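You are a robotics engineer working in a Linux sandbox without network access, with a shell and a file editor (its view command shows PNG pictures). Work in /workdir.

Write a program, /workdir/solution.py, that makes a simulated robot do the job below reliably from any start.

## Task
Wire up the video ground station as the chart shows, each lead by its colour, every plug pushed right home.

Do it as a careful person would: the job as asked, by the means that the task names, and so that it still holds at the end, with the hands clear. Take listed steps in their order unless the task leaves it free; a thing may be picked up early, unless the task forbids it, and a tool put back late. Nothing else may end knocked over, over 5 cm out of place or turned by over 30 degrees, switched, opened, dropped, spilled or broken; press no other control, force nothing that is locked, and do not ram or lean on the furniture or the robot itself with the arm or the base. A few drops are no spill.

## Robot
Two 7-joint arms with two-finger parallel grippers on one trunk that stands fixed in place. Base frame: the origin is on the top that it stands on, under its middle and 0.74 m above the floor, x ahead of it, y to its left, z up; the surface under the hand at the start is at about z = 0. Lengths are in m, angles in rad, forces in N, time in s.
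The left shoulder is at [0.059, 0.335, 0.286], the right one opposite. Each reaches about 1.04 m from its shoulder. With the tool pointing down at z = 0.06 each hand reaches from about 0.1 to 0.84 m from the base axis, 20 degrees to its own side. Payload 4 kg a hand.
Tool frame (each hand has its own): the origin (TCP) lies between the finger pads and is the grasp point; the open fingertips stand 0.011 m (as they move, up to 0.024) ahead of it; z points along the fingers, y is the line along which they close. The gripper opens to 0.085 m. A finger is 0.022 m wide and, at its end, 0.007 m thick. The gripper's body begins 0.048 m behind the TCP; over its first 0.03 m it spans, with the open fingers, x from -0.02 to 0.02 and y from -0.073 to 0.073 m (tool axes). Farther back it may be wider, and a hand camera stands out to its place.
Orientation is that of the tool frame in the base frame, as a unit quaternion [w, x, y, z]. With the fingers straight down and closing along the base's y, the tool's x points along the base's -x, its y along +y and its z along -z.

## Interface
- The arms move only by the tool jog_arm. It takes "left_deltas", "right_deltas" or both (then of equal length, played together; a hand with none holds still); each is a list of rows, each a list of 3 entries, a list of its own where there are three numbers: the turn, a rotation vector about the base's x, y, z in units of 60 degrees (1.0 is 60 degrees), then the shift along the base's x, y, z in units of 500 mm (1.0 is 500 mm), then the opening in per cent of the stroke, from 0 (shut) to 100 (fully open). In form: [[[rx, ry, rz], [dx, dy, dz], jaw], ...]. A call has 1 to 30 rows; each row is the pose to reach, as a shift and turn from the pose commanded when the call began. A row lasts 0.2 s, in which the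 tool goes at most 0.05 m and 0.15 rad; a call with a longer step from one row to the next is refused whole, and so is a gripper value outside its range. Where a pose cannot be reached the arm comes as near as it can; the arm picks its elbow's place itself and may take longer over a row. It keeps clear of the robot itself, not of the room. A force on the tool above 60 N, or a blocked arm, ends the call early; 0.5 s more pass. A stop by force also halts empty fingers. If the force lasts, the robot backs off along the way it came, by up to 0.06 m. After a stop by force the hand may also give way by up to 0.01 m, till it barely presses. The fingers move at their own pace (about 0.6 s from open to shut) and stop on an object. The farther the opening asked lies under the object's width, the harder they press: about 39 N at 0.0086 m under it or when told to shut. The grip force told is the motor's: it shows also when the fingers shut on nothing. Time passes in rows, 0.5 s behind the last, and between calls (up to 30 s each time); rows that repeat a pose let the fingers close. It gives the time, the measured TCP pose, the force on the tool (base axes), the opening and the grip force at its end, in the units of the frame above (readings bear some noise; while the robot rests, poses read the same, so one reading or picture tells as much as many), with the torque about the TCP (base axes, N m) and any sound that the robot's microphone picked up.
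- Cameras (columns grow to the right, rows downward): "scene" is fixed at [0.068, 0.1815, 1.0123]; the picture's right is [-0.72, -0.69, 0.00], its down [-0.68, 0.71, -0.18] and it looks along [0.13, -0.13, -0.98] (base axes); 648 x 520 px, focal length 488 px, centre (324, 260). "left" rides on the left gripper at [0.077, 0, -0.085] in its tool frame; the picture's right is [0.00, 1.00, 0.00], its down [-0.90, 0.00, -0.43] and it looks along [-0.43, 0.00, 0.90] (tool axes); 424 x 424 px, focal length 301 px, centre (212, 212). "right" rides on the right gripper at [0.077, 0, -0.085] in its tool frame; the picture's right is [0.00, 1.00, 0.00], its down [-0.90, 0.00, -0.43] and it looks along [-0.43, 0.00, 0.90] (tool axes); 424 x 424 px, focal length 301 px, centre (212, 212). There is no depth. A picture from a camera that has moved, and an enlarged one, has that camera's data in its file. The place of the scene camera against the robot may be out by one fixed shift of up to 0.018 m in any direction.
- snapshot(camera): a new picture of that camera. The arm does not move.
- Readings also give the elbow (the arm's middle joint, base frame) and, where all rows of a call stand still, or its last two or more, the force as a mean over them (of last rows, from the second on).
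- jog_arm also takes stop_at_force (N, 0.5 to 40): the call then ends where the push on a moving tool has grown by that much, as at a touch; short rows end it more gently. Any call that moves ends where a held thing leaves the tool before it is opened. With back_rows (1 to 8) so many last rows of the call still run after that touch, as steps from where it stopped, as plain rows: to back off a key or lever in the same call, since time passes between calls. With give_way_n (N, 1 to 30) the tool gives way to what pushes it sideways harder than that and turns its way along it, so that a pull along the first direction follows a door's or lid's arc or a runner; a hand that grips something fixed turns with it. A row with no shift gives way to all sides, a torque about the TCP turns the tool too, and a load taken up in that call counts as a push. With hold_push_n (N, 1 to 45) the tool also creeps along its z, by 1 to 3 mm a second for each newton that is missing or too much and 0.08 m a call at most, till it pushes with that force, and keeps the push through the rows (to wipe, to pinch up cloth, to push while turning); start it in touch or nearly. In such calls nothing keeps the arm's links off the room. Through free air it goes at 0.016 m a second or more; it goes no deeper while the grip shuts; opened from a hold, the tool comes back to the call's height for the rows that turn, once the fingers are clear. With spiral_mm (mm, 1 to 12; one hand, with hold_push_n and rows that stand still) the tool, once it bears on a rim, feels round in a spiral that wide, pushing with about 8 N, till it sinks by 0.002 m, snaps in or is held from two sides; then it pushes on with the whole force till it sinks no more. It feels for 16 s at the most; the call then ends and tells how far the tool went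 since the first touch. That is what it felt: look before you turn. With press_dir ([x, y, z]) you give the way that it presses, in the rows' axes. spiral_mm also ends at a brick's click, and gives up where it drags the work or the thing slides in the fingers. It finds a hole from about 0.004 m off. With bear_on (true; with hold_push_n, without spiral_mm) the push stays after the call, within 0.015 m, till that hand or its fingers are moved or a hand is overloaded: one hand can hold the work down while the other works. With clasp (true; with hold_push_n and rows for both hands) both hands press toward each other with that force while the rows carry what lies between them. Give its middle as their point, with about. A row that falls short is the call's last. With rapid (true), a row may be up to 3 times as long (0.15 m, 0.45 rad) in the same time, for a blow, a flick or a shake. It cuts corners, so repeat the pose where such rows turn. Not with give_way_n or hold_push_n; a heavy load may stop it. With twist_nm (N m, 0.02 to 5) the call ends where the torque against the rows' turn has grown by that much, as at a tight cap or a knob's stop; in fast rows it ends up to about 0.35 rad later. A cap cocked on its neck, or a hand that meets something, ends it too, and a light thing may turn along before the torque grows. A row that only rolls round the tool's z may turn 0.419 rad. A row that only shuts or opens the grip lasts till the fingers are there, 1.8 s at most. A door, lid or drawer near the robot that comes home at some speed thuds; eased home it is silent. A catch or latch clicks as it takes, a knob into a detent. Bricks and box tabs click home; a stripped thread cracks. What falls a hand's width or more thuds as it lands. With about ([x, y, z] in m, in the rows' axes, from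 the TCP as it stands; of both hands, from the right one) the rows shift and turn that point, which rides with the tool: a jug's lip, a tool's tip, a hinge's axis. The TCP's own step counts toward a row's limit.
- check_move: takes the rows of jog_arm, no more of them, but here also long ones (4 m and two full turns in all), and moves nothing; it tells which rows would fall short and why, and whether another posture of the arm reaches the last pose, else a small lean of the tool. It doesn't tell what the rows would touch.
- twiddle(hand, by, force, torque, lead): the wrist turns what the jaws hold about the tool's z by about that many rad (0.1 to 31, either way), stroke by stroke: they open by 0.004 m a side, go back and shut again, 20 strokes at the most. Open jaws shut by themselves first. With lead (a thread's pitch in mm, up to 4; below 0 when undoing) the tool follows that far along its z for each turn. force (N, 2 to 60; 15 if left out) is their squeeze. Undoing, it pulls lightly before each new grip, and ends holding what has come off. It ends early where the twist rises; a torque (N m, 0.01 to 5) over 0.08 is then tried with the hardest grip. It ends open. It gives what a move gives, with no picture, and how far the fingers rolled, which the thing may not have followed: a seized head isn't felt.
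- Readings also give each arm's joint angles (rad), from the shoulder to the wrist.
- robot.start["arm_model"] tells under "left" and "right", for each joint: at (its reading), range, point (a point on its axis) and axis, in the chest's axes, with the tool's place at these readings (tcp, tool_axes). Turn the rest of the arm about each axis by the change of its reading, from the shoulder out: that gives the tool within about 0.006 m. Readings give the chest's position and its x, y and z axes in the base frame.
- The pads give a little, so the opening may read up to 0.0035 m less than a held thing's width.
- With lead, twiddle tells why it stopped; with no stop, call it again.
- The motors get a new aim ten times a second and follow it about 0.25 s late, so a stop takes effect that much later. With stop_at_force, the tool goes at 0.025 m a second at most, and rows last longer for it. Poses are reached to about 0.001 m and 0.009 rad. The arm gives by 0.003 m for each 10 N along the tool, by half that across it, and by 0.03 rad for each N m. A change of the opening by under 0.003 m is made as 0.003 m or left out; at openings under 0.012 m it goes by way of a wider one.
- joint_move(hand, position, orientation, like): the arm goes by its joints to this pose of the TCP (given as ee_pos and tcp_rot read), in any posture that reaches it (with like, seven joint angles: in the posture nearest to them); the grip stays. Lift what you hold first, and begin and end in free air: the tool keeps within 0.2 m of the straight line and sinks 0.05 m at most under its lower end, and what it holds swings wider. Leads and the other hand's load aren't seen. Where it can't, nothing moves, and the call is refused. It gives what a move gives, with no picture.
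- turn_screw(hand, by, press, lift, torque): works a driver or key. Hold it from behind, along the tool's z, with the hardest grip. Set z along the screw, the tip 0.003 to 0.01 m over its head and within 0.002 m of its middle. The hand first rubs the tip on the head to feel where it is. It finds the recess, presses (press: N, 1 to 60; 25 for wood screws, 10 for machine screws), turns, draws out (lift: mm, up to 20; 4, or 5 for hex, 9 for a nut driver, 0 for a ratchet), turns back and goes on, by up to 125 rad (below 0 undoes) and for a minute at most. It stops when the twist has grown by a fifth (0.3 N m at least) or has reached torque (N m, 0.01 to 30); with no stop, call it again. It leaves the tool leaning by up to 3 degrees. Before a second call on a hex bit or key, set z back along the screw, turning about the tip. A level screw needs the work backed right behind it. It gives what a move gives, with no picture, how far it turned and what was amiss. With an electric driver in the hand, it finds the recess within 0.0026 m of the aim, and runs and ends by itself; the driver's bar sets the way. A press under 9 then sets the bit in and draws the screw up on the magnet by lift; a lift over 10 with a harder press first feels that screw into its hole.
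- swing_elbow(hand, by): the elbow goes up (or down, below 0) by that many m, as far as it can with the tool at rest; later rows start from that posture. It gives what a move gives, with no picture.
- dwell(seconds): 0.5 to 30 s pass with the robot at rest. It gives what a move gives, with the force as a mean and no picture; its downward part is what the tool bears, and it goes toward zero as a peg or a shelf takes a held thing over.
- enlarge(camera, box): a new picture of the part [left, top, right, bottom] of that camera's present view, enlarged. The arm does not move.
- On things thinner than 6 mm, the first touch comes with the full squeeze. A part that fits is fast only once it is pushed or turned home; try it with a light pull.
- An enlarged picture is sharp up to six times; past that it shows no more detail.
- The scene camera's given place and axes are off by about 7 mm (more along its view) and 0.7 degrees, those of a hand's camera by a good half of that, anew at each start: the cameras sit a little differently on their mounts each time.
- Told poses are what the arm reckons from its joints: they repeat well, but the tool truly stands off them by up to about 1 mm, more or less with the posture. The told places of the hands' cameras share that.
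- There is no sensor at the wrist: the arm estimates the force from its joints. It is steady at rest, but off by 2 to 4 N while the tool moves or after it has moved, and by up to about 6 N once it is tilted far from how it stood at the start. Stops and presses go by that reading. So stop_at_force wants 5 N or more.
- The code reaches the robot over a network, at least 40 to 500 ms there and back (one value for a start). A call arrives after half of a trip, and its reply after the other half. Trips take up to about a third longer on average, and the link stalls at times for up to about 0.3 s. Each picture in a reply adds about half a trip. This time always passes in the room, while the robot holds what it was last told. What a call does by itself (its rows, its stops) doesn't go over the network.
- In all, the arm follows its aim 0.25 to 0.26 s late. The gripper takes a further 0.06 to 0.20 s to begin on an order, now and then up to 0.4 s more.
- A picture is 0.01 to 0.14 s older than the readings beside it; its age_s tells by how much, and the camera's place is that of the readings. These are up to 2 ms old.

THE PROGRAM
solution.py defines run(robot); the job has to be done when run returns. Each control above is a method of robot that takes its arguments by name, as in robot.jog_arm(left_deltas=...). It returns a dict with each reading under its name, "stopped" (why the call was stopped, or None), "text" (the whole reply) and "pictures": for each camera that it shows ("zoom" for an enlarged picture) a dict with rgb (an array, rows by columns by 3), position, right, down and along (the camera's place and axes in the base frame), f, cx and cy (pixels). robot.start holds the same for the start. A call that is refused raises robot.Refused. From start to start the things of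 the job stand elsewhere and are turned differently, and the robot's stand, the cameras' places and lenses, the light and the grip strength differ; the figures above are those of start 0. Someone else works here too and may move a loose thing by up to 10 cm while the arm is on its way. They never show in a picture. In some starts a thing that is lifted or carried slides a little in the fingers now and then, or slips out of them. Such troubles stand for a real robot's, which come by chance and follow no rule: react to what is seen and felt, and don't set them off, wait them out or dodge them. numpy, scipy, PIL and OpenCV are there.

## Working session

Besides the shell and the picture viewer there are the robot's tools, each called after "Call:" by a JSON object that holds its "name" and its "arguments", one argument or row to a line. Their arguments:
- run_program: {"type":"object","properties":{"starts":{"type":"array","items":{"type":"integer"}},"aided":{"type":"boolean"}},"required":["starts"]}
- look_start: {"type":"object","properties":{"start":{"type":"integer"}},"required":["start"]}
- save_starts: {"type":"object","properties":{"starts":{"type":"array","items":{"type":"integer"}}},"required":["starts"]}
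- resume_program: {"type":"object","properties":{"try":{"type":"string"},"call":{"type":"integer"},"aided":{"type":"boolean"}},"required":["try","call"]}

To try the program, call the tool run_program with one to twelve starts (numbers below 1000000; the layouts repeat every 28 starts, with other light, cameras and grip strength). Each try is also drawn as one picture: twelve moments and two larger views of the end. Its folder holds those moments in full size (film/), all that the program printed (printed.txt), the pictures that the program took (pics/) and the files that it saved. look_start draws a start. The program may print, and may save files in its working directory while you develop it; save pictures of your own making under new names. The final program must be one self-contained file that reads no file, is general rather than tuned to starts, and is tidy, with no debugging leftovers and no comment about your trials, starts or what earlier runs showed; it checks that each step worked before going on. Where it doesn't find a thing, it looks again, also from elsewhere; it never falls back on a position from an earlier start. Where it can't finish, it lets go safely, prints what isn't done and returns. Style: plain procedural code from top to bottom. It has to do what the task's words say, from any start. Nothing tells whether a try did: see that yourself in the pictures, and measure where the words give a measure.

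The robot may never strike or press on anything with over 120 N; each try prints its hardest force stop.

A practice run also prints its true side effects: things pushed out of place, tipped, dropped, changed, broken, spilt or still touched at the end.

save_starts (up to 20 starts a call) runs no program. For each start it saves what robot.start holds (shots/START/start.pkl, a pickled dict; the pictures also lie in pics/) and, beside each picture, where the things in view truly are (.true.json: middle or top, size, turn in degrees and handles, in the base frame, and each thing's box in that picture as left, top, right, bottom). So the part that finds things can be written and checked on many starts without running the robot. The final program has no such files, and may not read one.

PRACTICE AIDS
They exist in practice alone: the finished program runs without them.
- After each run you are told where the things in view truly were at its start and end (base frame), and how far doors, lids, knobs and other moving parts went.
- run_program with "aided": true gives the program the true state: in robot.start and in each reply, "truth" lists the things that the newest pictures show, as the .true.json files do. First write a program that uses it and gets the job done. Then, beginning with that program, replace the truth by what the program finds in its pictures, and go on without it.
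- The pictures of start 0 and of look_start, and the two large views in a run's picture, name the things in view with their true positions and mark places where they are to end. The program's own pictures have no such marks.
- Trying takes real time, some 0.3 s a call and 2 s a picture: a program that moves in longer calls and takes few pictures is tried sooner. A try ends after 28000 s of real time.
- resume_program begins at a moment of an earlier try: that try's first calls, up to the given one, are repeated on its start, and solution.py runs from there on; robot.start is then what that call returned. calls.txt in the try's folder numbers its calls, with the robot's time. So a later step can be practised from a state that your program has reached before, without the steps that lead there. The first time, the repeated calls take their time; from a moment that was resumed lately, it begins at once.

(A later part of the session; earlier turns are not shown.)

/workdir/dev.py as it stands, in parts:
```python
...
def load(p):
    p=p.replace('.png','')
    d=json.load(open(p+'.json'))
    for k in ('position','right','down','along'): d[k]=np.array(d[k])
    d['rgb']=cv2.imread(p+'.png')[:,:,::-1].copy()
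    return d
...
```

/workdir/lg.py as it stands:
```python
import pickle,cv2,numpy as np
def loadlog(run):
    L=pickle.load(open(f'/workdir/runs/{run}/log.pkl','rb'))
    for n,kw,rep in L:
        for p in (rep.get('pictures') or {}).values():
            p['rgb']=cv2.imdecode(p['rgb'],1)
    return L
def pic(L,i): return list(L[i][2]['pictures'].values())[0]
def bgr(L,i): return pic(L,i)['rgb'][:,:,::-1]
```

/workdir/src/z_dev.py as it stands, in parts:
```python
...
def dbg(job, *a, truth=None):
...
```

Call:
{"name": "run_program", "arguments": {
  "starts": [0,3,7,17],
  "aided": true
}}

```text
start 0: the program ran to its end; ended at 1334 s after 752 calls; force stops 0; side effects: none; picture: runs/012_start0/film.png
truly, at the start (base frame, m): white power lead middle [0.249, 0.396, 0.003]; white power plug middle [0.339, 0.367, 0.006], turned -123.0 degrees; white power plug middle [0.312, 0.325, 0.006], turned -123.0 degrees; green video lead middle [0.114, 0.078, 0.003]; green video plug middle [0.201, 0.173, 0.006], turned -54.0 degrees; green video plug middle [0.225, 0.121, 0.006], turned -52.0 degrees; orange power lead middle [0.203, -0.017, 0.004]; orange power plug middle [0.306, -0.006, 0.006], turned -95.0 degrees; orange power plug middle [0.298, -0.056, 0.006], turned -101.0 degrees; red power lead middle [0.194, -0.149, 0.002]; red power plug middle [0.316, -0.139, 0.006], turned -94.0 degrees; red power plug middle [0.307, -0.188, 0.006], turned -100.0 degrees; yellow video lead middle [0.262, -0.251, 0.003]; yellow video plug middle [0.358, -0.24, 0.006], turned -99.0 degrees; yellow video plug middle [0.35, -0.29, 0.006], turned -99.0 degrees; wiring chart middle [0.586, 0.06, 0.133], turned -90.0 degrees
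truly, at the end (base frame, m): white power lead middle [0.272, 0.072, 0.014]; white power plug middle [0.376, 0.082, 0.048], turned -90.0 degrees; white power plug middle [0.328, -0.008, 0.006], turned -130.0 degrees; green video lead middle [0.292, -0.057, 0.012]; green video plug middle [0.378, 0.125, 0.048], turned -90.0 degrees; green video plug middle [0.366, -0.279, 0.007], turned -132.0 degrees; orange power lead middle [0.258, -0.093, 0.01]; orange power plug middle [0.299, -0.178, 0.008], turned -126.0 degrees; orange power plug middle [0.261, -0.171, 0.008], turned -100.0 degrees; red power lead middle [0.303, 0.084, 0.025]; red power plug middle [0.376, 0.28, 0.048], turned -85.0 degrees; red power plug middle [0.376, 0.013, 0.048], turned -91.0 degrees; yellow video lead middle [0.243, 0.231, 0.018]; yellow video plug middle [0.379, 0.238, 0.048], turned -90.0 degrees; yellow video plug middle [0.22, 0.113, 0.006], turned -159.0 degrees
Not done: the orange lead is not in the socket monitor 12 V
Not done: the white lead is not in the socket hub 5 V
real time 1811 calls 752 troubles 19

start 3: the program ran to its end; ended at 565 s after 312 calls; force stops 0; side effects: none; picture: runs/012_start3/film.png
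truly, at the start (base frame, m): white power lead middle [0.296, 0.391, 0.003]; white power plug middle [0.369, 0.45, 0.006], turned -67.0 degrees; white power plug middle [0.389, 0.404, 0.006], turned -67.0 degrees; green video lead middle [0.212, 0.276, 0.002]; green video plug middle [0.335, 0.268, 0.006], turned -105.0 degrees; green video plug middle [0.322, 0.22, 0.006], turned -105.0 degrees; orange power lead middle [0.283, 0.146, 0.002]; orange power plug middle [0.383, 0.169, 0.006], turned -91.0 degrees; orange power plug middle [0.383, 0.119, 0.006], turned -91.0 degrees; red power lead middle [0.229, -0.078, 0.002]; red power plug middle [0.349, -0.061, 0.006], turned -94.0 degrees; red power plug middle [0.346, -0.111, 0.006], turned -94.0 degrees; yellow video lead middle [0.309, -0.248, 0.003]; yellow video plug middle [0.388, -0.193, 0.006], turned -70.0 degrees; yellow video plug middle [0.405, -0.24, 0.006], turned -70.0 degrees; wiring chart middle [0.636, 0.11, 0.133], turned -90.0 degrees
truly, at the end (base frame, m): white power lead middle [0.338, 0.077, 0.028]; white power plug middle [0.426, 0.132, 0.048], turned -90.0 degrees; white power plug middle [0.426, 0.02, 0.048], turned -90.0 degrees; green video lead middle [0.322, 0.056, 0.015]; green video plug middle [0.428, 0.175, 0.048], turned -90.0 degrees; green video plug middle [0.428, -0.11, 0.048], turned -90.0 degrees; orange power lead middle [0.333, -0.075, 0.023]; orange power plug middle [0.426, -0.023, 0.048], turned -90.0 degrees; orange power plug middle [0.426, -0.155, 0.048], turned -90.0 degrees; red power lead middle [0.321, 0.166, 0.017]; red power plug middle [0.426, 0.332, 0.048], turned -90.0 degrees; red power plug middle [0.426, 0.063, 0.048], turned -90.0 degrees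; yellow video lead middle [0.309, 0.133, 0.019]; yellow video plug middle [0.429, 0.218, 0.048], turned -90.0 degrees; yellow video plug middle [0.292, -0.024, 0.006], turned -178.0 degrees
real time 743 calls 312 troubles 9

start 7: the program ran to its end; ended at 861 s after 456 calls; force stops 0; side effects: none; picture: runs/012_start7/film.png
truly, at the start (base frame, m): white power lead middle [0.177, 0.356, 0.003]; white power plug middle [0.266, 0.385, 0.006], turned -87.0 degrees; white power plug middle [0.269, 0.335, 0.006], turned -87.0 degrees; green video lead middle [0.192, 0.165, 0.002]; green video plug middle [0.315, 0.152, 0.006], turned -108.0 degrees; green video plug middle [0.3, 0.104, 0.006], turned -108.0 degrees; orange power lead middle [0.186, 0.007, 0.004]; orange power plug middle [0.296, 0.034, 0.006], turned -87.0 degrees; orange power plug middle [0.277, -0.024, 0.006], turned -90.0 degrees; red power lead middle [0.172, -0.111, 0.002]; red power plug middle [0.278, -0.061, 0.006], turned -80.0 degrees; red power plug middle [0.297, -0.107, 0.006], turned -77.0 degrees; yellow video lead middle [0.235, -0.259, 0.003]; yellow video plug middle [0.327, -0.233, 0.006], turned -89.0 degrees; yellow video plug middle [0.328, -0.283, 0.006], turned -89.0 degrees; wiring chart middle [0.585, 0.09, 0.133], turned -90.0 degrees
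truly, at the end (base frame, m): white power lead middle [0.29, 0.026, 0.028]; white power plug middle [0.376, 0.082, 0.048], turned -90.0 degrees; white power plug middle [0.376, -0.03, 0.048], turned -90.0 degrees; green video lead middle [0.267, 0.001, 0.018]; green video plug middle [0.378, 0.125, 0.048], turned -90.0 degrees; green video plug middle [0.378, -0.16, 0.048], turned -90.0 degrees; orange power lead middle [0.244, -0.115, 0.019]; orange power plug middle [0.238, 0.044, 0.008], turned -2.0 degrees; orange power plug middle [0.376, -0.204, 0.048], turned -93.0 degrees; red power lead middle [0.264, 0.138, 0.017]; red power plug middle [0.376, 0.282, 0.048], turned -90.0 degrees; red power plug middle [0.376, 0.013, 0.048], turned -91.0 degrees; yellow video lead middle [0.288, 0.201, 0.025]; yellow video plug middle [0.378, 0.238, 0.048], turned -90.0 degrees; yellow video plug middle [0.378, 0.168, 0.048], turned -90.0 degrees
real time 1047 calls 456 troubles 9

start 17: the program ran to its end; ended at 1467 s after 710 calls; force stops 0; side effects: none; picture: runs/012_start17/film.png
truly, at the start (base frame, m): white power lead middle [0.273, 0.395, 0.003]; white power plug middle [0.366, 0.379, 0.006], turned -116.0 degrees; white power plug middle [0.345, 0.333, 0.006], turned -116.0 degrees; green video lead middle [0.216, 0.173, 0.003]; green video plug middle [0.323, 0.235, 0.006], turned -72.0 degrees; green video plug middle [0.339, 0.188, 0.006], turned -72.0 degrees; orange power lead middle [0.196, 0.071, 0.003]; orange power plug middle [0.297, 0.091, 0.006], turned -93.0 degrees; orange power plug middle [0.295, 0.041, 0.006], turned -93.0 degrees; red power lead middle [0.175, -0.09, 0.002]; red power plug middle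 [0.296, -0.102, 0.006], turned -107.0 degrees; red power plug middle [0.281, -0.149, 0.006], turned -107.0 degrees; yellow video lead middle [0.196, -0.31, 0.003]; yellow video plug middle [0.281, -0.265, 0.006], turned -77.0 degrees; yellow video plug middle [0.292, -0.314, 0.006], turned -77.0 degrees; wiring chart middle [0.586, 0.054, 0.133], turned -91.0 degrees
truly, at the end (base frame, m): white power lead middle [0.289, -0.033, 0.038]; white power plug middle [0.264, 0.021, 0.012], turned 150.0 degrees; white power plug middle [0.376, -0.03, 0.048], turned -90.0 degrees; green video lead middle [0.269, -0.079, 0.025]; green video plug middle [0.378, -0.16, 0.048], turned -79.0 degrees; green video plug middle [0.275, 0.001, 0.006], turned -27.0 degrees; orange power lead middle [0.28, -0.138, 0.027]; orange power plug middle [0.376, -0.205, 0.048], turned 90.0 degrees; orange power plug middle [0.376, -0.073, 0.047], turned 90.0 degrees; red power lead middle [0.274, 0.114, 0.016]; red power plug middle [0.376, 0.282, 0.048], turned -90.0 degrees; red power plug middle [0.376, 0.013, 0.048], turned -90.0 degrees; yellow video lead middle [0.289, 0.193, 0.026]; yellow video plug middle [0.379, 0.238, 0.048], turned -91.0 degrees; yellow video plug middle [0.378, 0.168, 0.048], turned -90.0 degrees
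real time 1778 calls 710 troubles 16
```

```bash
cd /workdir; grep -v clutter runs/012_start3/dbg.txt | cut -c1-210
```

```text
[27] search green (-0.12, 0.03) [(0.99, ([-0.107,  0.218]), -0.2), (0.98, ([-0.12,  0.17]), -0.39), (0.62, ([-0.136,  0.222]), -3.14), (0.61, ([-0.148,  0.18 ]), 2.75), (0.52, ([-0.157,  0.233]), -0.98), (0.51,
[33] measure green left 0.96 (([0.321, 0.22 , 0.005]), ([-15.419,   0.305])) ERR [ 1.4 -0.4 -0.6] yaw -0.4 pitch 0.3 (tilt 90)
[37] plug_in green 8 32 ('right', (0.44, -0.004, 0.0012), -0.2691146722769458)
[39] hover 0.96 [-0.494 -1.296 -0.016] [ 0.003 -0.02 ] ERR [ 0.9 -1.7 -0.6] yaw -0.4 pitch 0.3 (tilt 90)
[41] down [ 0.056 -0.322 -0.346  2.79  -2.095  4.461] [0.8 1.9 0.4]
[42] shut 0.012 [ 0.156 -0.622  0.854  3.224 -2.353  6.395] [ 1.4  1.6 -0.2]
[44] line_up 0.8 [ 1.217 -0.445  0.134] [ 0.192 -0.095] 0.95 [ 0.    -0.297  1.498] ERR [ 2.  -0.3 -0.2] yaw -0.1 pitch -0.0 (tilt 89)
[46] push 0.0 -2.2 snap [-24.6   0.7   6.7] 0.012
[47] eased [-0.1    0.1   -0.1    0.004  3.91  -0.02 ] [-19.8   1.    5. ]
[48] opened [-0.1    0.    -0.1   -1.95   3.907  0.407] [-0.2  1.1 -1.2]
[50] TROUBLE green the hand fell short of its goal
[52] search green (-0.12, 0.03) [(0.97, ([-0.11 ,  0.209]), 0.98), (0.65, ([-0.12 ,  0.185]), -1.77), (0.55, ([-0.092, -0.152]), 2.75), (0.53, ([-0.041, -0.175]), -0.39), (0.5, ([-0.132,  0.167]), 0.59), (0.49,
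[58] measure green right 0.96 (([0.328, 0.254, 0.007]), ([59.523, -0.256])) ERR [-1.1  1.   1.3] yaw 0.5 pitch -0.3 (tilt 90)
[59] plug_in green 3 32 ('right', (0.21, -0.004, 0.0012), 1.038868003518707)
[61] hover 0.91 [-1.187 -1.568 -0.011] [-0.081 -0.008] ERR [-2.3 -0.6  1.3] yaw 0.4 pitch -0.3 (tilt 90)
[63] down [ 1.217 -0.401  0.345  2.16  -0.8   -1.633] [ 0.7  1.3 -0.4]
[64] shut 0.012 [ 0.317 -0.001  0.745  1.069  0.75  -2.517] [ 0.9  1.1 -0.2]
[66] line_up 0.75 [ 0.689 -0.744 -0.283] [ 0.342 -0.186] 0.96 [ 0.    -0.003  0.299] ERR [-1.  -0.2  0.8] yaw -0.6 pitch 0.1 (tilt 90)
[68] push 0.0 0.6 snap [-23.7  -7.2   8.4] 0.012
[69] eased [-0.1    0.     0.    -1.808  3.994  2.181] [-19.8  -6.    7.2]
[70] opened [-0.1    0.     0.    -1.808  3.994  2.181] [-0.4  0.5  0.2]
[72] TROUBLE green the hand fell short of its goal
[74] search red (-0.12, 0.03) [(0.99, ([-0.091, -0.111]), 0.0), (0.89, ([-0.097, -0.162]), -0.2), (0.61, ([-0.119, -0.111]), -3.14), (0.59, ([-0.122, -0.153]), 2.75), (0.48, ([-0.14 , -0.156]), -3.14), (0.43, (
[80] measure red right 0.97 (([ 0.348, -0.061,  0.008]), ([-3.312, -0.395])) ERR [-1.2  0.1  1.7] yaw -0.3 pitch -0.4 (tilt 90)
[81] plug_in red 0 32 ('right', (0.44, -0.004, 0.0012), -0.05780236627256051)
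[83] hover 0.98 [ 1.027 -1.308 -0.016] [-0.004 -0.018] ERR [-0.2 -1.2  1.7] yaw -0.3 pitch -0.4 (tilt 90)
[85] down [-0.186  0.008  0.027 -2.875  2.713  3.2  ] [ 1.   1.4 -0.2]
[86] shut 0.012 [-0.186 -0.092  0.027 -2.875  2.713  3.2  ] [ 1.2  1.4 -0.1]
[89] line_up 0.86 [ 0.978 -0.6    0.081] [0.018 0.322] 0.83 [ 0.    -0.879 -0.302] ERR [-1.4 -1.5 -0.6] yaw 0.2 pitch 0.0 (tilt 91)
[91] push 0.0 0.6 snap [-19.  -10.1   4.8] 0.012
[92] eased [-0.1   -0.1   -0.1   -1.102  4.344  4.33 ] [-16.2  -7.5   3.9]
[93] opened [-0.1   -0.2   -0.1   -1.1    1.96   4.334] [ 1.6 -0.2 -1.7]
[95] TROUBLE red the hand fell short of its goal
[97] search red (-0.12, 0.03) [(0.89, ([-0.09 , -0.147]), -1.37), (0.54, ([-0.054,  0.283]), 0.79), (0.53, ([-0.153,  0.094]), -1.57), (0.5, ([-0.125,  0.208]), -2.36), (0.49, ([-0.098,  0.241]), 0.98), (0.49, 
[103] measure red right 0.93 (([ 0.349, -0.095,  0.008]), ([-86.318,  -0.148])) ERR [-1.2 -1.4  1.5] yaw -0.3 pitch -0.1 (tilt 90)
[104] plug_in red 5 32 ('right', (0.21, -0.004, 0.0012), -1.5065320095160726)
[106] hover 0.81 [ 0.089  1.357 -0.013] [-0.191 -0.003] ERR [-1.2 -0.1  1.5] yaw -0.5 pitch -0.2 (tilt 90)
[108] down [ 0.551 -0.768  0.33   2.283  3.98   6.095] [1.4 1.7 2. ]
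[109] shut 0.012 [ 1.151 -0.468  1.03  -0.68   8.153  4.86 ] [3.5 0.3 2.3]
[111] line_up 0.73 [ 2.689 -0.456  0.465] [0.047 0.385] 0.84 [ 0.  -0.6  0.9] ERR [-1.6 -0.4 -2.4] yaw -0.1 pitch 0.1 (tilt 100)
[113] push 0.0 9.0 None [ 0.9  1.2 -0.1] 0.012
[114] TROUBLE red the plug did not go in
[120] search red (-0.12, 0.03) [(0.98, ([-0.104,  0.011]), 0.0), (0.61, ([-0.131,  0.014]), 2.95), (0.54, ([-0.056,  0.284]), 0.79), (0.51, ([-0.104,  0.239]), 0.98), (0.5, ([-0.126,  0.212]), -2.36), (0.49, ([
[126] measure red right 0.96 (([0.334, 0.06 , 0.008]), ([-2.494, -2.211])) ERR [-1.1 -0.4  1.5] yaw 0.5 pitch -2.2 (tilt 88)
[127] plug_in red 5 32 ('right', (0.21, -0.004, 0.0012), -0.04352527415519579)
[129] hover 0.91 [ 0.922 -0.922 -0.01 ] [-0.032 -0.01 ] ERR [-0.2 -1.3  1.5] yaw 0.5 pitch -2.2 (tilt 88)
[131] down [ 0.45   0.035 -0.306  2.227 -1.044  3.571] [-0.2  0.2  1.2]
[132] shut 0.012 [ 0.45  -0.065 -0.106  0.065 -1.008  1.748] [ 0.  -0.1  1.3]
[134] line_up 0.85 [ 0.653 -0.52  -0.158] [0.113 0.394] 0.83 [ 0.    -0.311  0.903] ERR [-0.5 -0.9  1. ] yaw -0.2 pitch -0.0 (tilt 90)
[136] push 0.0 0.2 snap [-25.5  -5.7   8.2] 0.012
[137] eased [-0.1    0.     0.     0.19   1.992  1.99 ] [-21.1  -4.4   6.6]
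[138] opened [-0.1   -0.1    0.    -1.801  1.996  2.186] [ 0.4  0.3 -1.2]
[140] TROUBLE red the hand fell short of its goal
[142] search orange (-0.12, 0.03) [(1.0, ([-0.058,  0.069]), 0.0), (0.99, ([-0.055,  0.12 ]), 0.0), (0.64, ([-0.082,  0.117]), -2.95), (0.63, ([-0.085,  0.072]), 2.95), (0.52, ([-0.107,  0.066]), -2.95), (0.51,
[148] measure orange right 0.98 (([0.382, 0.118, 0.007]), ([ 2.16 , -0.127])) ERR [-1.3  0.2  0.8] yaw 0.2 pitch -0.1 (tilt 90)
[151] plug_in orange 9 32 ('left', (0.44, -0.004, 0.0012), 0.03769115587805806)
[153] hover 0.99 [ 0.397 -0.095 -0.019] [-0.069 -0.02 ] ERR [-0.9  0.1  0.8] yaw 0.1 pitch -0.1 (tilt 90)
[155] down [-0.098  0.843  0.207  9.713  0.009 -4.125] [-2.   0.3 -1.1]
[156] shut 0.012 [-0.198  0.743  0.307  9.713  0.009 -4.125] [-2.1  0.2 -0.7]
[158] line_up 0.87 [ 0.    -0.232 -0.156] [-0.007  0.726] 0.78 [ 0.    -0.012  0.004] ERR [-0.9 -0.8  0.9] yaw -0.7 pitch -0.1 (tilt 90)
[160] push 0.0 0.4 snap [-3.2  2.  -0.9] 0.012
[161] eased [-0.3    0.2   -0.4    2.577 12.581 -6.725] [ 1.6 -0.3 -2.3]
[162] opened [-0.3    0.2   -0.4    0.626 12.587 -6.283] [-1.7  1.2 -1.4]
[166] search orange (-0.12, 0.03) [(0.99, ([-0.074,  0.057]), 0.98), (0.54, ([-0.089,  0.033]), -1.96), (0.46, ([-0.04 , -0.223]), -0.59)]
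[172] measure orange left 0.95 (([0.366, 0.107, 0.007]), ([55.545, -0.47 ])) ERR [-0.6 -1.4  0.7] yaw 0.5 pitch -0.5 (tilt 88)
[173] plug_in orange 7 32 ('left', (0.61, -0.009, 0.0012), 0.9694385686904673)
[175] hover 0.9 [ 0.096  0.37  -0.019] [-0.108 -0.025] ERR [-0.5 -1.1  0.7] yaw 0.4 pitch -0.5 (tilt 88)
[177] down [-0.196  0.4   -0.488 -2.008 -0.344 -3.43 ] [-0.2  0.5 -0.5]
[178] shut 0.012 [-0.196  0.2   -0.288 -2.008 -0.344 -3.43 ] [-0.3  0.5  0. ]
[180] line_up 0.74 [ 0.571 -0.518  0.18 ] [0.378 0.73 ] 0.46 [0.    0.004 0.597] ERR [-0.5  0.1  0.1] yaw -1.2 pitch -0.0 (tilt 90)
[182] push 0.0 0.1 snap [-28.2   6.7   7.4] 0.012
[183] eased [-0.1    0.    -0.1   -0.58   1.922 -1.904] [-23.6   5.5   6. ]
[184] opened [-0.2    0.2   -0.1   -0.577  3.834 -1.895] [-2.3  0.9 -0.8]
[186] TROUBLE orange the hand fell short of its goal
[189] search white (-0.12, 0.03) [(0.78, ([ 0.118, -0.15 ]), -0.59)]
[191] search white (-0.09, 0.3) [(0.98, ([-0.048,  0.355]), 0.39), (0.97, ([-0.069,  0.4  ]), 0.39), (0.78, ([ 0.118, -0.15 ]), -0.59), (0.55, ([-0.093,  0.386]), -2.55), (0.55, ([-0.075,  0.346]), -2.95), (0.4
[197] measure white left 0.97 (([0.39 , 0.404, 0.006]), ([23.37 ,  0.078])) ERR [ 0.5 -0.6 -0.4] yaw 0.4 pitch 0.1 (tilt 90)
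[200] plug_in white 6 32 ('right', (0.44, -0.004, 0.0012), 0.40787521754158534)
[202] hover 0.98 [-1.522 -1.029 -0.016] [-0.358  0.002] ERR [-1.  -1.6 -0.4] yaw 0.0 pitch 0.1 (tilt 90)
[204] down [ 0.714  0.422 -0.047 -2.964  1.262  1.139] [ 0.   0.3 -0.2]
[205] shut 0.012 [ 0.614  0.522  0.153 -2.964  1.262  1.139] [ 0.1  0.8 -0.1]
[208] line_up 0.81 [ 0.625 -0.62  -0.007] [ 0.046 -0.054] 0.84 [ 0.    -0.291  0.901] ERR [-0.4 -0.8  0.7] yaw -0.3 pitch -0.1 (tilt 90)
[210] push 0.0 -0.5 snap [-27.5  -6.6   9. ] 0.012
[211] eased [ 0.     0.1   -0.1   -1.961  1.961  0.427] [-21.9  -6.    7.6]
[212] opened [-0.1    0.    -0.1   -1.961  1.961  0.427] [ 0.  -0.3  0.3]
[214] TROUBLE white the hand fell short of its goal
[216] search white (-0.12, 0.03) [(1.0, ([-0.167,  0.159]), 1.57), (0.84, ([ 0.116, -0.146]), -0.39), (0.64, ([-0.048, -0.035]), 0.2), (0.56, ([-0.08 , -0.041]), -2.95), (0.56, ([-0.164,  0.132]), -1.37), (0.54
[222] measure white right 0.97 (([0.273, 0.205, 0.008]), ([88.965,  0.319])) ERR [-0.9  0.8  2. ] yaw -0.0 pitch 0.3 (tilt 90)
[226] plug_in white 4 8 ('left', (0.21, -0.004, 0.0042), 1.552725157350407)
[228] hover 0.92 [-0.777 -2.098 -0.009] [ 0.019 -0.008] ERR [-1.6 -1.3  2. ] yaw -0.0 pitch 0.3 (tilt 90)
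[230] down [ 0.586 -0.202  0.041 -1.653 -2.908  4.913] [-0.2  1.3  0.4]
[231] shut 0.012 [ 0.286 -0.102 -0.159 -1.653 -2.908  4.913] [0.  1.7 1. ]
[233] line_up 0.76 [ 0.687 -0.401 -0.316] [ 0.134 -0.539] 0.77 [ 0.    -0.299 -0.   ] ERR [-1.5 -0.2  1.6] yaw 0.0 pitch -0.3 (tilt 90)
[235] push 0.0 0.7 snap [-0.4  0.7 -0.3] 0.012
[236] eased [-0.2   -0.1   -0.2    1.824  3.998 -2.16 ] [ 5.8 -0.4 -2.2]
[237] opened [-0.2    0.    -0.2    3.815  4.005 -2.346] [ 0.1  0.7 -0.3]
[241] search yellow (-0.12, 0.03) [(0.64, ([-0.052, -0.238]), 0.0)]
[243] search yellow (-0.09, 0.3) [(0.64, ([-0.052, -0.238]), 0.0)]
[246] search yellow (-0.11, -0.24) [(0.99, ([-0.053, -0.244]), 0.39), (0.99, ([-0.035, -0.29 ]), 0.39), (0.66, ([-0.062, -0.298]), -2.95), (0.6, ([-0.079, -0.256]), -2.55), (0.51, ([-0.085, -0.308]), 0.98), (0.
[252] measure yellow left 0.89 (([ 0.386, -0.194,  0.006]), ([19.864, -0.328])) ERR [ 0.5 -0.6  0.2] yaw -0.1 pitch -0.3 (tilt 90)
[255] plug_in yellow 1 32 ('right', (0.21, -0.004, 0.0012), 0.3466963973986696)
[257] hover 0.99 [-0.894 -0.56  -0.015] [ 0.046 -0.01 ] ERR [-0.4 -1.1  0.2] yaw -0.1 pitch -0.3 (tilt 90)
[259] down [ 0.772 -0.556 -0.118 -0.252 -5.165 -2.352] [ 0.1 -0.7 -0.1]
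[260] shut 0.012 [ 0.772 -0.556  0.182 -0.091 -2.861 -0.736] [ 0.2 -0.4  0.7]
[263] line_up 0.9 [ 0.751 -0.787 -0.09 ] [0.149 0.522] 0.96 [ 0.    -0.609 -0.   ] ERR [-0.1 -0.1 -0.8] yaw -0.0 pitch -0.3 (tilt 90)
[265] push 0.0 -0.4 snap [-20.1  -4.3   2.8] 0.012
[266] eased [ 0.     0.    -0.1    0.175  3.984  1.985] [-16.6  -2.5   1.5]
[267] opened [ 0.     0.    -0.1    0.175  3.984  1.985] [ 0.1  1.1 -1.6]
[269] TROUBLE yellow the hand fell short of its goal
[271] search yellow (-0.12, 0.03) [(0.82, ([-0.049,  0.26 ]), 0.0), (0.73, ([-0.083,  0.259]), -3.14), (0.65, ([-0.106,  0.251]), 0.59), (0.64, ([-0.152,  0.22 ]), -2.55), (0.61, ([-0.179,  0.04 ]), -1.77), (0.
[279] measure yellow left 0.43 (([0.397, 0.296, 0.008]), ([ 1.025, -1.45 ])) ERR [-28.4   3.1 -41.2] yaw 1.0 pitch -1.4 (tilt 89)
[281] drag yellow [-0.115  0.173  0.   ] 156 ('right', ([0.286, 0.269, 0.024, 0.75 , 0.   , 0.   ]), 0.19810829)
[284] pinched 0.002 [ 0.1  0.4 -0.5]
   # 285 jog_arm pop | 
[289] search yellow (-0.12, 0.03) [(0.99, ([-0.102,  0.198]), 1.18), (0.95, ([-0.149, -0.075]), -0.98), (0.67, ([-0.11 ,  0.171]), -1.57), (0.63, ([-0.132,  0.141]), 0.39), (0.62, ([-0.159,  0.131]), -2.75), (0
[295] measure yellow right 0.96 (([0.335, 0.244, 0.008]), ([71.596, -0.865])) ERR [-1.   0.7  1.5] yaw 0.6 pitch -0.9 (tilt 89)
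[296] plug_in yellow 2 32 ('right', (0.21, -0.004, 0.0012), 1.2495926941660231)
[298] hover 1.0 [-1.588 -1.902 -0.018] [-0.103 -0.012] ERR [-2.6 -1.2  1.4] yaw 0.5 pitch -0.9 (tilt 89)
[300] down [ 1.52  -1.184 -0.205 -3.67  -3.99   1.288] [-1.1  0.2 -0.9]
[301] shut 0.012 [ 1.52  -1.284  1.095 -3.67  -3.99   1.288] [-0.6  0.6 -1.2]
[303] line_up 0.92 [ 1.547 -0.574 -0.085] [0.266 0.187] 0.96 [ 0.    -0.606  0.319] ERR [-2.3 -0.3  0.9] yaw -0.2 pitch 0.0 (tilt 90)
[305] push 0.0 1.3 snap [-24.5  -6.6   6.9] 0.012
[306] eased [-0.1    0.    -0.2   -1.819  4.175  2.177] [-20.7  -4.7   5.9]
[307] opened [-0.1   -0.1   -0.2   -1.622  1.992  4.17 ] [-0.2  0.2 -0.3]
[309] TROUBLE yellow the hand fell short of its goal
```

View /workdir/runs/012_start3/film.png

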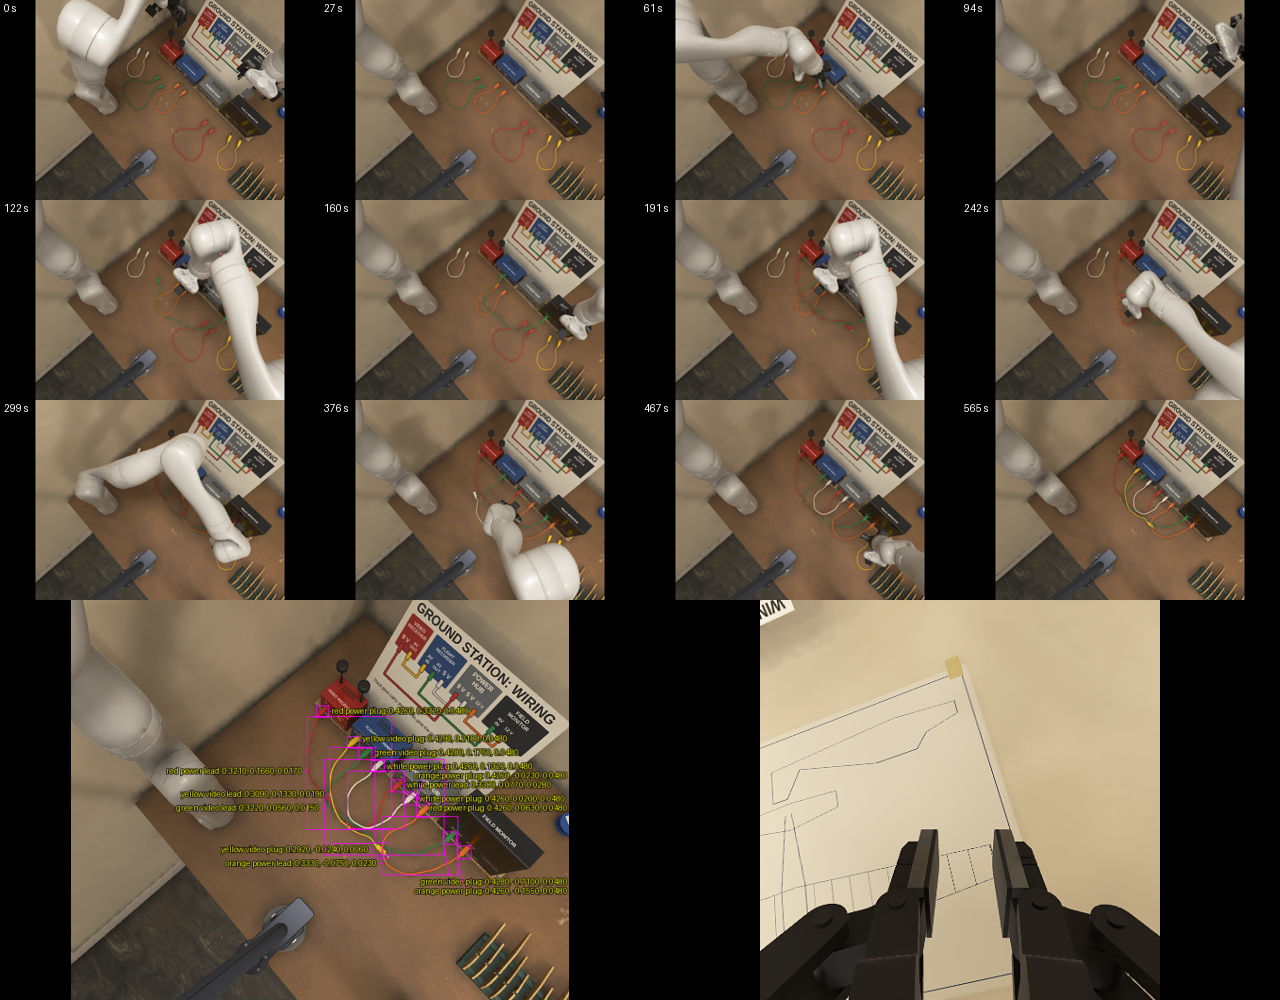

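```bash
cd /workdir; python - <<'E'
from lg import *
L=pickle.load(open('runs/012_start3/log.pkl','rb'))
for i in list(range(45,51))+[113,114]:
    n,kw,r=L[i]; d=kw.get('right_deltas'); print(i,n,d and (len(d),np.round(np.array(d[-1][1])*500,1),d[-1][2]),r['right_ee_pos'],r['right_wrist_force'],r['stopped'])
print(L[46][2]['text'][:700]); print(L[113][2]['text'][:500])
E
cat > sh.sh <<'E'
grep -v -e clutter -e '] down' -e eased -e opened -e '] hover' -e '] shut 0.012 ' -e 'fell short' runs/$1/dbg.txt | sed -E 's/\(([0-9.]+), \(\[ *([^]]*)\]\), ([-0-9.]+)\)/\1@\2/g; s/  +/ /g; s/([0-9]\.[0-9]{3})[0-9]+/\1/g' | awk '/search/{print substr($0,1,100);next}{print substr($0,1,170)}'
E
bash sh.sh 012_start7 | grep -v -e 'push 0.0 .* snap' | head -120
```

```text
45 jog_arm (2, array([11.8, -0.3,  0.3]), 0) [0.394, -0.1124, 0.0717] [0.2, 0.9, -1.6] None
46 jog_arm (18, array([34., -0.,  0.]), 0) [0.4142, -0.1113, 0.0705] [-24.6, 0.7, 6.7] None
47 jog_arm (1, array([-3.,  0.,  0.]), 0) [0.4141, -0.1112, 0.0704] [-19.8, 1.0, 5.0] None
48 jog_arm (1, array([0., 0., 0.]), 28) [0.4141, -0.1113, 0.0704] [-0.2, 1.1, -1.2] None
49 jog_arm (3, array([-16.6,  -0.3,  36.4]), 28) [0.4081, -0.1127, 0.1082] [0.0, 1.2, -1.4] None
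50 jog_arm (3, array([-70.6,  61.9,  43.2]), 28) [0.3371, -0.05, 0.1506] [0.8, 0.5, 0.0] None
113 jog_arm (15, array([29., -0.,  0.]), 0) [0.4081, 0.0618, 0.0693] [0.9, 1.2, -0.1] stopped in row 14 (right hand): the force on the tool changed by as much as was asked; the commanded pose now lies on the row's line, as far along as the tool got
114 jog_arm (2, array([-4.2, -0.6,  0.3]), 0) [0.4039, 0.0605, 0.0692] [2.0, 0.7, -0.7] None
t: 113.6
left_ee_pos: [0.4683, 0.3279, 0.7602]
left_tcp_rot: [0.402, -0.156, 0.9, -0.071]
left_wrist_force: [-0.4, 1.9, -1.2]
left_ft_torque: [-0.19, -0.41, -0.38]
left_width: 0.0296
left_finger_force: 0.1
left_joint angles: [0.272, -0.005, 0.269, 0.602, 0.002, 1.703, 2.798]
left_elbow: [0.0609, 0.336, 0.7068]
right_ee_pos: [0.4142, -0.1113, 0.0705]
right_tcp_rot: [0.211, -0.004, 0.977, 0.003]
right_wrist_force: [-24.6, 0.7, 6.7]
right_ft_torque: [-0.33, 0.22, -0.26]
right_width: 0.012
right_finger_force: 38.6
right_joint angles: [0.749, 0.525, -0.014, 2.283, 1.538, 0.29, 0.901]
right_elbow: [0.2181, -0.1901, 0.6501]
right joints allow a turn about the tool's z of: [3.84, -2.094]
chest posit
t: 221.2
left_ee_pos: [0.4684, 0.3279, 0.7602]
left_tcp_rot: [0.402, -0.156, 0.9, -0.071]
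left_wrist_force: [-0.2, 0.3, -1.6]
left_ft_torque: [0.03, -0.39, -0.22]
left_width: 0.0296
left_finger_force: 0.1
left_joint angles: [0.271, -0.005, 0.267, 0.602, 0.002, 1.703, 2.798]
left_elbow: [0.061, 0.3359, 0.707]
right_ee_pos: [0.4081, 0.0618, 0.0693]
right_tcp_rot: [0.108, -0.001, 0.994, 0.0]
right_wrist_force: [0.9, 1.2, -0.1]
right_ft_torque: [-0.09, 0.36, 0.01]
right_width: 0.012
right_finger_for
[26] search green (-0.12, 0.03) [0.99@-0.076, 0.152, 0.99@-0.093, 0.104, 0.61@-0.105, 0.157, 0.6@-0.
[32] measure green left 0.97 (([0.297, 0.105, 0.006]), ([-17.675, 0.214])) ERR [-0.8 -0.5 0.1] yaw 0.3 pitch 0.2 (tilt 90)
[32] plug_in green 8 32 False
[38] measure green left 0.97 (([0.312, 0.152, 0.006]), ([-17.578, 0.089])) ERR [-0.7 -0.7 -0.2] yaw 0.4 pitch 0.1 (tilt 90)
[42] plug_in green 3 32 ('right', (0.21, -0.004, 0.001), -0.306)
[49] line_up 0.71 [ 0.699 1.357 -0.084] [-0.125 -0.26 ] 0.94 [0. 0.597 0.003] ERR [-1.4 0.6 0.2] yaw -0.3 pitch 0.2 (tilt 90)
[57] search green (-0.12, 0.03) [0.98@-0.092, 0.103, 0.6@-0.119, 0.113, 0.58@-0.14 , 0.202, 0.57@-0.
[63] measure green right 0.97 (([0.297, 0.106, 0.006]), ([-17.028, 0.276])) ERR [-1.3 1.1 -0.4] yaw -0.0 pitch 0.3 (tilt 90)
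[63] plug_in green 8 32 False
[64] shift green [-0.172 0.005 0. ] 192 ('right', (0.0, 0.0, 0.001, 0.0))
[75] search green (-0.12, 0.03) [0.96@-0.169, 0.006, 0.59@-0.19 , 0.021, 0.57@-0.044, 0.133, 0.56@-0
[81] measure green right 0.97 (([0.219, 0.008, 0.005]), ([-25.598, 0.082])) ERR [-1.4 1.4 -0.5] yaw 0.4 pitch 0.1 (tilt 90)
[81] plug_in green 8 32 False
[82] shift green [-0.139 0.068 0. ] 192 ('right', (0.0, 0.0, 0.001, 0.0))
[93] search green (-0.12, 0.03) [0.99@-0.136, 0.069, 0.61@-0.163, 0.072, 0.57@-0.14 , 0.181, 0.56@-0
[99] measure green right 0.97 (([0.251, 0.07 , 0.006]), ([-1.515, -0.301])) ERR [-0.6 1. 0.2] yaw 0.5 pitch -0.3 (tilt 89)
[99] plug_in green 8 32 False
[100] shift green [-0.172 0.005 0. ] 192 ('right', (0.0, 0.0, 0.001, 0.0))
[111] search green (-0.12, 0.03) [0.96@-0.168, 0.006, 0.58@-0.192, 0.019, 0.56@-0.137, 0.175, 0.56@-
[117] measure green right 0.97 (([0.22 , 0.007, 0.006]), ([-25.447, -0.008])) ERR [-1.2 0.8 0. ] yaw -0.4 pitch -0.0 (tilt 90)
[117] plug_in green 8 32 False
[118] shift green [-0.139 0.068 0. ] 192 ('right', (0.0, 0.0, 0.001, 0.0))
[129] search red (-0.12, 0.03) [0.99@-0.092, -0.107, 0.99@-0.112, -0.062, 0.61@-0.12 , -0.111, 0.59@
[135] measure red right 0.98 (([ 0.277, -0.06 , 0.006]), ([ 9.879, -0.003])) ERR [-1.1 1.2 -0.5] yaw -0.1 pitch -0.0 (tilt 90)
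[136] plug_in red 0 32 ('right', (0.21, -0.004, 0.001), 0.172)
[144] line_up 0.83 [-0.322 0.253 -0.495] [-0.189 -0.016] 0.76 [ 0. 0.004 -0.604] ERR [-1.2 1.2 -0.7] yaw 0.0 pitch -0.1 (tilt 90)
[152] search red (-0.12, 0.03) [0.98@-0.099, -0.088, 0.61@-0.107, -0.061, 0.55@-0.095, 0.288, 0.54@-
[158] measure red right 0.96 (([ 0.288, -0.085, 0.006]), ([-69.043, 0.6 ])) ERR [-2.1 -0.3 -0.2] yaw -0.0 pitch 0.6 (tilt 90)
[159] plug_in red 5 32 ('right', (0.21, -0.004, 0.001), -1.205)
[166] line_up 0.93 [1.514 1.193 0.228] [-0.146 0.389] 0.75 [ 0. -0.012 -0.299] ERR [-2.2 1. -0.8] yaw -0.2 pitch -0.1 (tilt 89)
[174] search orange (-0.12, 0.03) [0.97@-0.092, 0.033, 0.94@-0.111, -0.022, 0.55@-0.138, -0.019, 0.4
[180] measure orange right 0.98 (([ 0.276, -0.022, 0.006]), ([-3.905, -0.025])) ERR [-1.2 1. -0.3] yaw 0.1 pitch -0.0 (tilt 90)
[184] plug_in orange 9 32 ('left', (0.44, -0.004, 0.001), -0.068)
[191] line_up 0.82 [ 0.842 -0.302 0.284] [-0.217 0.482] 0.74 [ 0. -0.299 0.001] ERR [-1.1 -0.3 -1. ] yaw 0.2 pitch 0.1 (tilt 90)
[199] search orange (-0.12, 0.03) [0.85@-0.1 , 0.004, 0.46@-0.042, -0.229, 0.46@-0.082, -0.229]
[205] measure orange left 0.91 (([0.289, 0.008, 0.006]), ([67.951, -0.431])) ERR [-0.5 0.5 -0.4] yaw -0.0 pitch -0.4 (tilt 90)
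[206] plug_in orange 7 32 ('left', (0.21, -0.004, 0.001), 1.185)
[213] line_up 0.87 [-0.073 0.296 0.022] [-0.07 1.01] 0.73 [ 0. 0.005 -0.001] ERR [ 0.4 -0.6 -1.2] yaw -0.1 pitch -0.2 (tilt 91)
[221] search white (-0.12, 0.03) []
[223] search white (-0.09, 0.3) [0.98@-0.121, 0.335, 0.98@-0.122, 0.384, 0.54@-0.149, 0.381, 0.49@-0
[229] measure white left 0.98 (([0.268, 0.335, 0.006]), ([ 3.054, -0.058])) ERR [-1. 0.5 -0.2] yaw 0.1 pitch -0.1 (tilt 90)
[233] plug_in white 6 32 ('right', (0.21, -0.004, 0.001), 0.053)
[241] line_up 0.68 [-0.213 1.485 -0.16 ] [ 0.028 -0.197] 0.75 [ 0. -0.001 -0.002] ERR [-0.5 0.5 -0.1] yaw 0.0 pitch -0.1 (tilt 90)
[249] search white (-0.12, 0.03) [0.97@-0.192, 0.191, 0.56@-0.183, 0.165, 0.52@-0.041, -0.035, 0.49@
[255] measure white right 0.98 (([0.196, 0.191, 0.006]), ([104.747, -2.229])) ERR [1.3 0.6 0.2] yaw -0.3 pitch -2.2 (tilt 88)
[255] plug_in white 4 0 False
[256] shift white [-0.142 -0.046 0. ] 124 ('right', (0.0, 0.0, 0.001, 3.141))
[267] search white (-0.12, 0.03) [0.99@-0.103, -0.01 , 0.53@-0.13 , -0.014, 0.5@-0.041, -0.038, 0.46
[273] measure white right 0.98 (([ 0.284, -0.008, 0.006]), ([1.323, 0.373])) ERR [-1. 1. -0.] yaw 0.3 pitch 0.4 (tilt 90)
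[274] plug_in white 4 32 ('right', (0.21, -0.004, 0.001), 0.023)
[281] line_up 0.75 [ 0.302 1.367 -0.058] [-0.165 -0.239] 0.76 [ 0. 0.296 -0.301] ERR [-1. 0.2 -0.6] yaw -0.1 pitch 0.0 (tilt 90)
[289] search yellow (-0.12, 0.03) [0.77@-0.063, -0.236, 0.47@-0.132, -0.216]
[291] search yellow (-0.09, 0.3) [0.77@-0.063, -0.236, 0.47@-0.132, -0.216]
[294] search yellow (-0.11, -0.24) [1.0@-0.062, -0.283, 1.0@-0.064, -0.233, 0.64@-0.091, -0.236, 0.6
[300] measure yellow right 0.89 (([ 0.325, -0.232, 0.006]), ([0.884, 1.385])) ERR [0. 1. 0.2] yaw -0.1 pitch 1.4 (tilt 90)
[300] plug_in yellow 1 32 False
[306] measure yellow right 0.98 (([ 0.325, -0.282, 0.006]), ([ 0.996, -0.272])) ERR [-0.5 1. -0.3] yaw -0.0 pitch -0.3 (tilt 90)
[306] plug_in yellow 2 32 False
[308] shift yellow [-0.136 0.215 0. ] 192 ('right', (0.0, 0.0, 0.001, 0.0))
[319] search yellow (-0.12, 0.03) [0.99@-0.134, 0.216, 0.84@-0.158, 0.042, 0.68@-0.215, 0.212, 0.63@
[325] measure yellow right 0.94 (([0.254, 0.219, 0.006]), ([ 1.217, -1.253])) ERR [-0.8 1.7 0.1] yaw 0.2 pitch -1.3 (tilt 88)
[326] plug_in yellow 1 32 ('right', (0.21, -0.004, 0.001), 0.021)
[333] line_up 0.84 [ 0.09 1.179 -0.277] [-0.198 0.11 ] 0.94 [ 0. 0.291 -0.3 ] ERR [-0.9 -0.1 -0.7] yaw 0.1 pitch 0.0 (tilt 90)
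[341] search yellow (-0.12, 0.03) [0.99@-0.161, 0.035, 0.77@-0.045, 0.257, 0.69@-0.078, 0.255, 0.66@
[347] measure yellow right 0.95 (([0.227, 0.035, 0.006]), ([-77.319, -2.909])) ERR [-1. -0.5 -0.7] yaw 0.7 pitch -2.9 (tilt 88)
[347] plug_in yellow 2 0 False
[347] shift yellow [-0.109 0.206 0. ] 0 False
[348] drag yellow [-0.109 0.206 0. ] 156 ('right', ([ 0.198, 0.147, 0.024, -1.499, 0. , 0. ]), 0.211)
[351] pinched 0.002 [0.7 0.1 3.3]
[356] search yellow (-0.12, 0.03) [1.0@-0.107, 0.194, 0.77@-0.065, 0.281, 0.76@-0.042, 0.263, 0.72@-
[362] measure yellow right 0.99 (([0.282, 0.196, 0.006]), ([-67.586, -0.034])) ERR [-1.9 -0.5 0.3] yaw -0.6 pitch -0.0 (tilt 90)
[363] plug_in yellow 2 32 ('right', (0.21, -0.004, 0.001), -1.179)
[370] line_up 0.91 [1.476 0.842 0.058] [-0.156 -0.04 ] 0.94 [ 0. 0.307 -0.297] ERR [-3.2 0.6 -0.4] yaw -0.2 pitch -0.1 (tilt 90)
[378] search green (-0.12, 0.03) [0.8@-0.133, 0.068, 0.57@-0.045, 0.134, 0.54@-0.087, 0.156, 0.5@-0.
[384] measure green right 0.88 (([0.254, 0.07 , 0.005]), ([-7.737, 0.077])) ERR [-1.3 1.8 -0.6] yaw 0.3 pitch 0.1 (tilt 90)
[384] plug_in green 8 0 False
[384] shift green [-0.139 -0.052 0. ] 0 False
[385] drag green [-0.139 -0.052 0. ] 84 ('right', ([0.204, 0.075, 0.024, 0.365, 0. , 0. ]), -0.140)
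[388] pinched 0.002 [ 1.7 -1.2 1.6]
[393] search green (-0.12, 0.03) [0.92@-0.101, -0.086, 0.59@-0.041, 0.132, 0.55@-0.173, -0.093, 0.54
[399] measure green right 0.92 (([ 0.286, -0.083, 0.006]), ([-2.643, 1.272])) ERR [-0.3 1.3 -0.3] yaw -0.6 pitch 1.3 (tilt 90)
[399] plug_in green 8 0 False
[400] shift green [-0.145 -0.046 0. ] 56 ('right', (0.0, 0.012, 0.001, 0.0))
 # 410 joint_move pop | 
[411] search green (-0.12, 0.03) [0.99@-0.143, -0.046, 0.61@-0.041, 0.132, 0.54@-0.134, 0.132, 0.52@
[417] measure green right 0.98 (([ 0.246, -0.045, 0.006]), ([4.65 , 0.275])) ERR [-0.8 1.3 -0.2] yaw -0.3 pitch 0.3 (tilt 90)
[417] plug_in green 8 32 False
[418] shift green [-0.139 -0.088 0. ] 192 ('right', (0.0, 0.0, 0.001, 0.0))
[429] search green (-0.12, 0.03) [0.98@-0.137, -0.087, 0.61@-0.164, -0.08 , 0.59@-0.041, 0.132, 0.54
[435] measure green right 0.97 (([ 0.252, -0.085, 0.005]), ([-6.986, 0.133])) ERR [-1. 0.8 -1. ] yaw 0.0 pitch 0.1 (tilt 90)
[439] plug_in green 8 32 ('left', (0.44, -0.004, 0.001), -0.121)
[446] line_up 0.76 [ 1.182 -0.4 0.402] [-0.139 0.08 ] 0.89 [0. 0.022 0. ] ERR [ 0.8 0.1 -2.2] yaw -0.1 pitch -0.2 (tilt 90)
```

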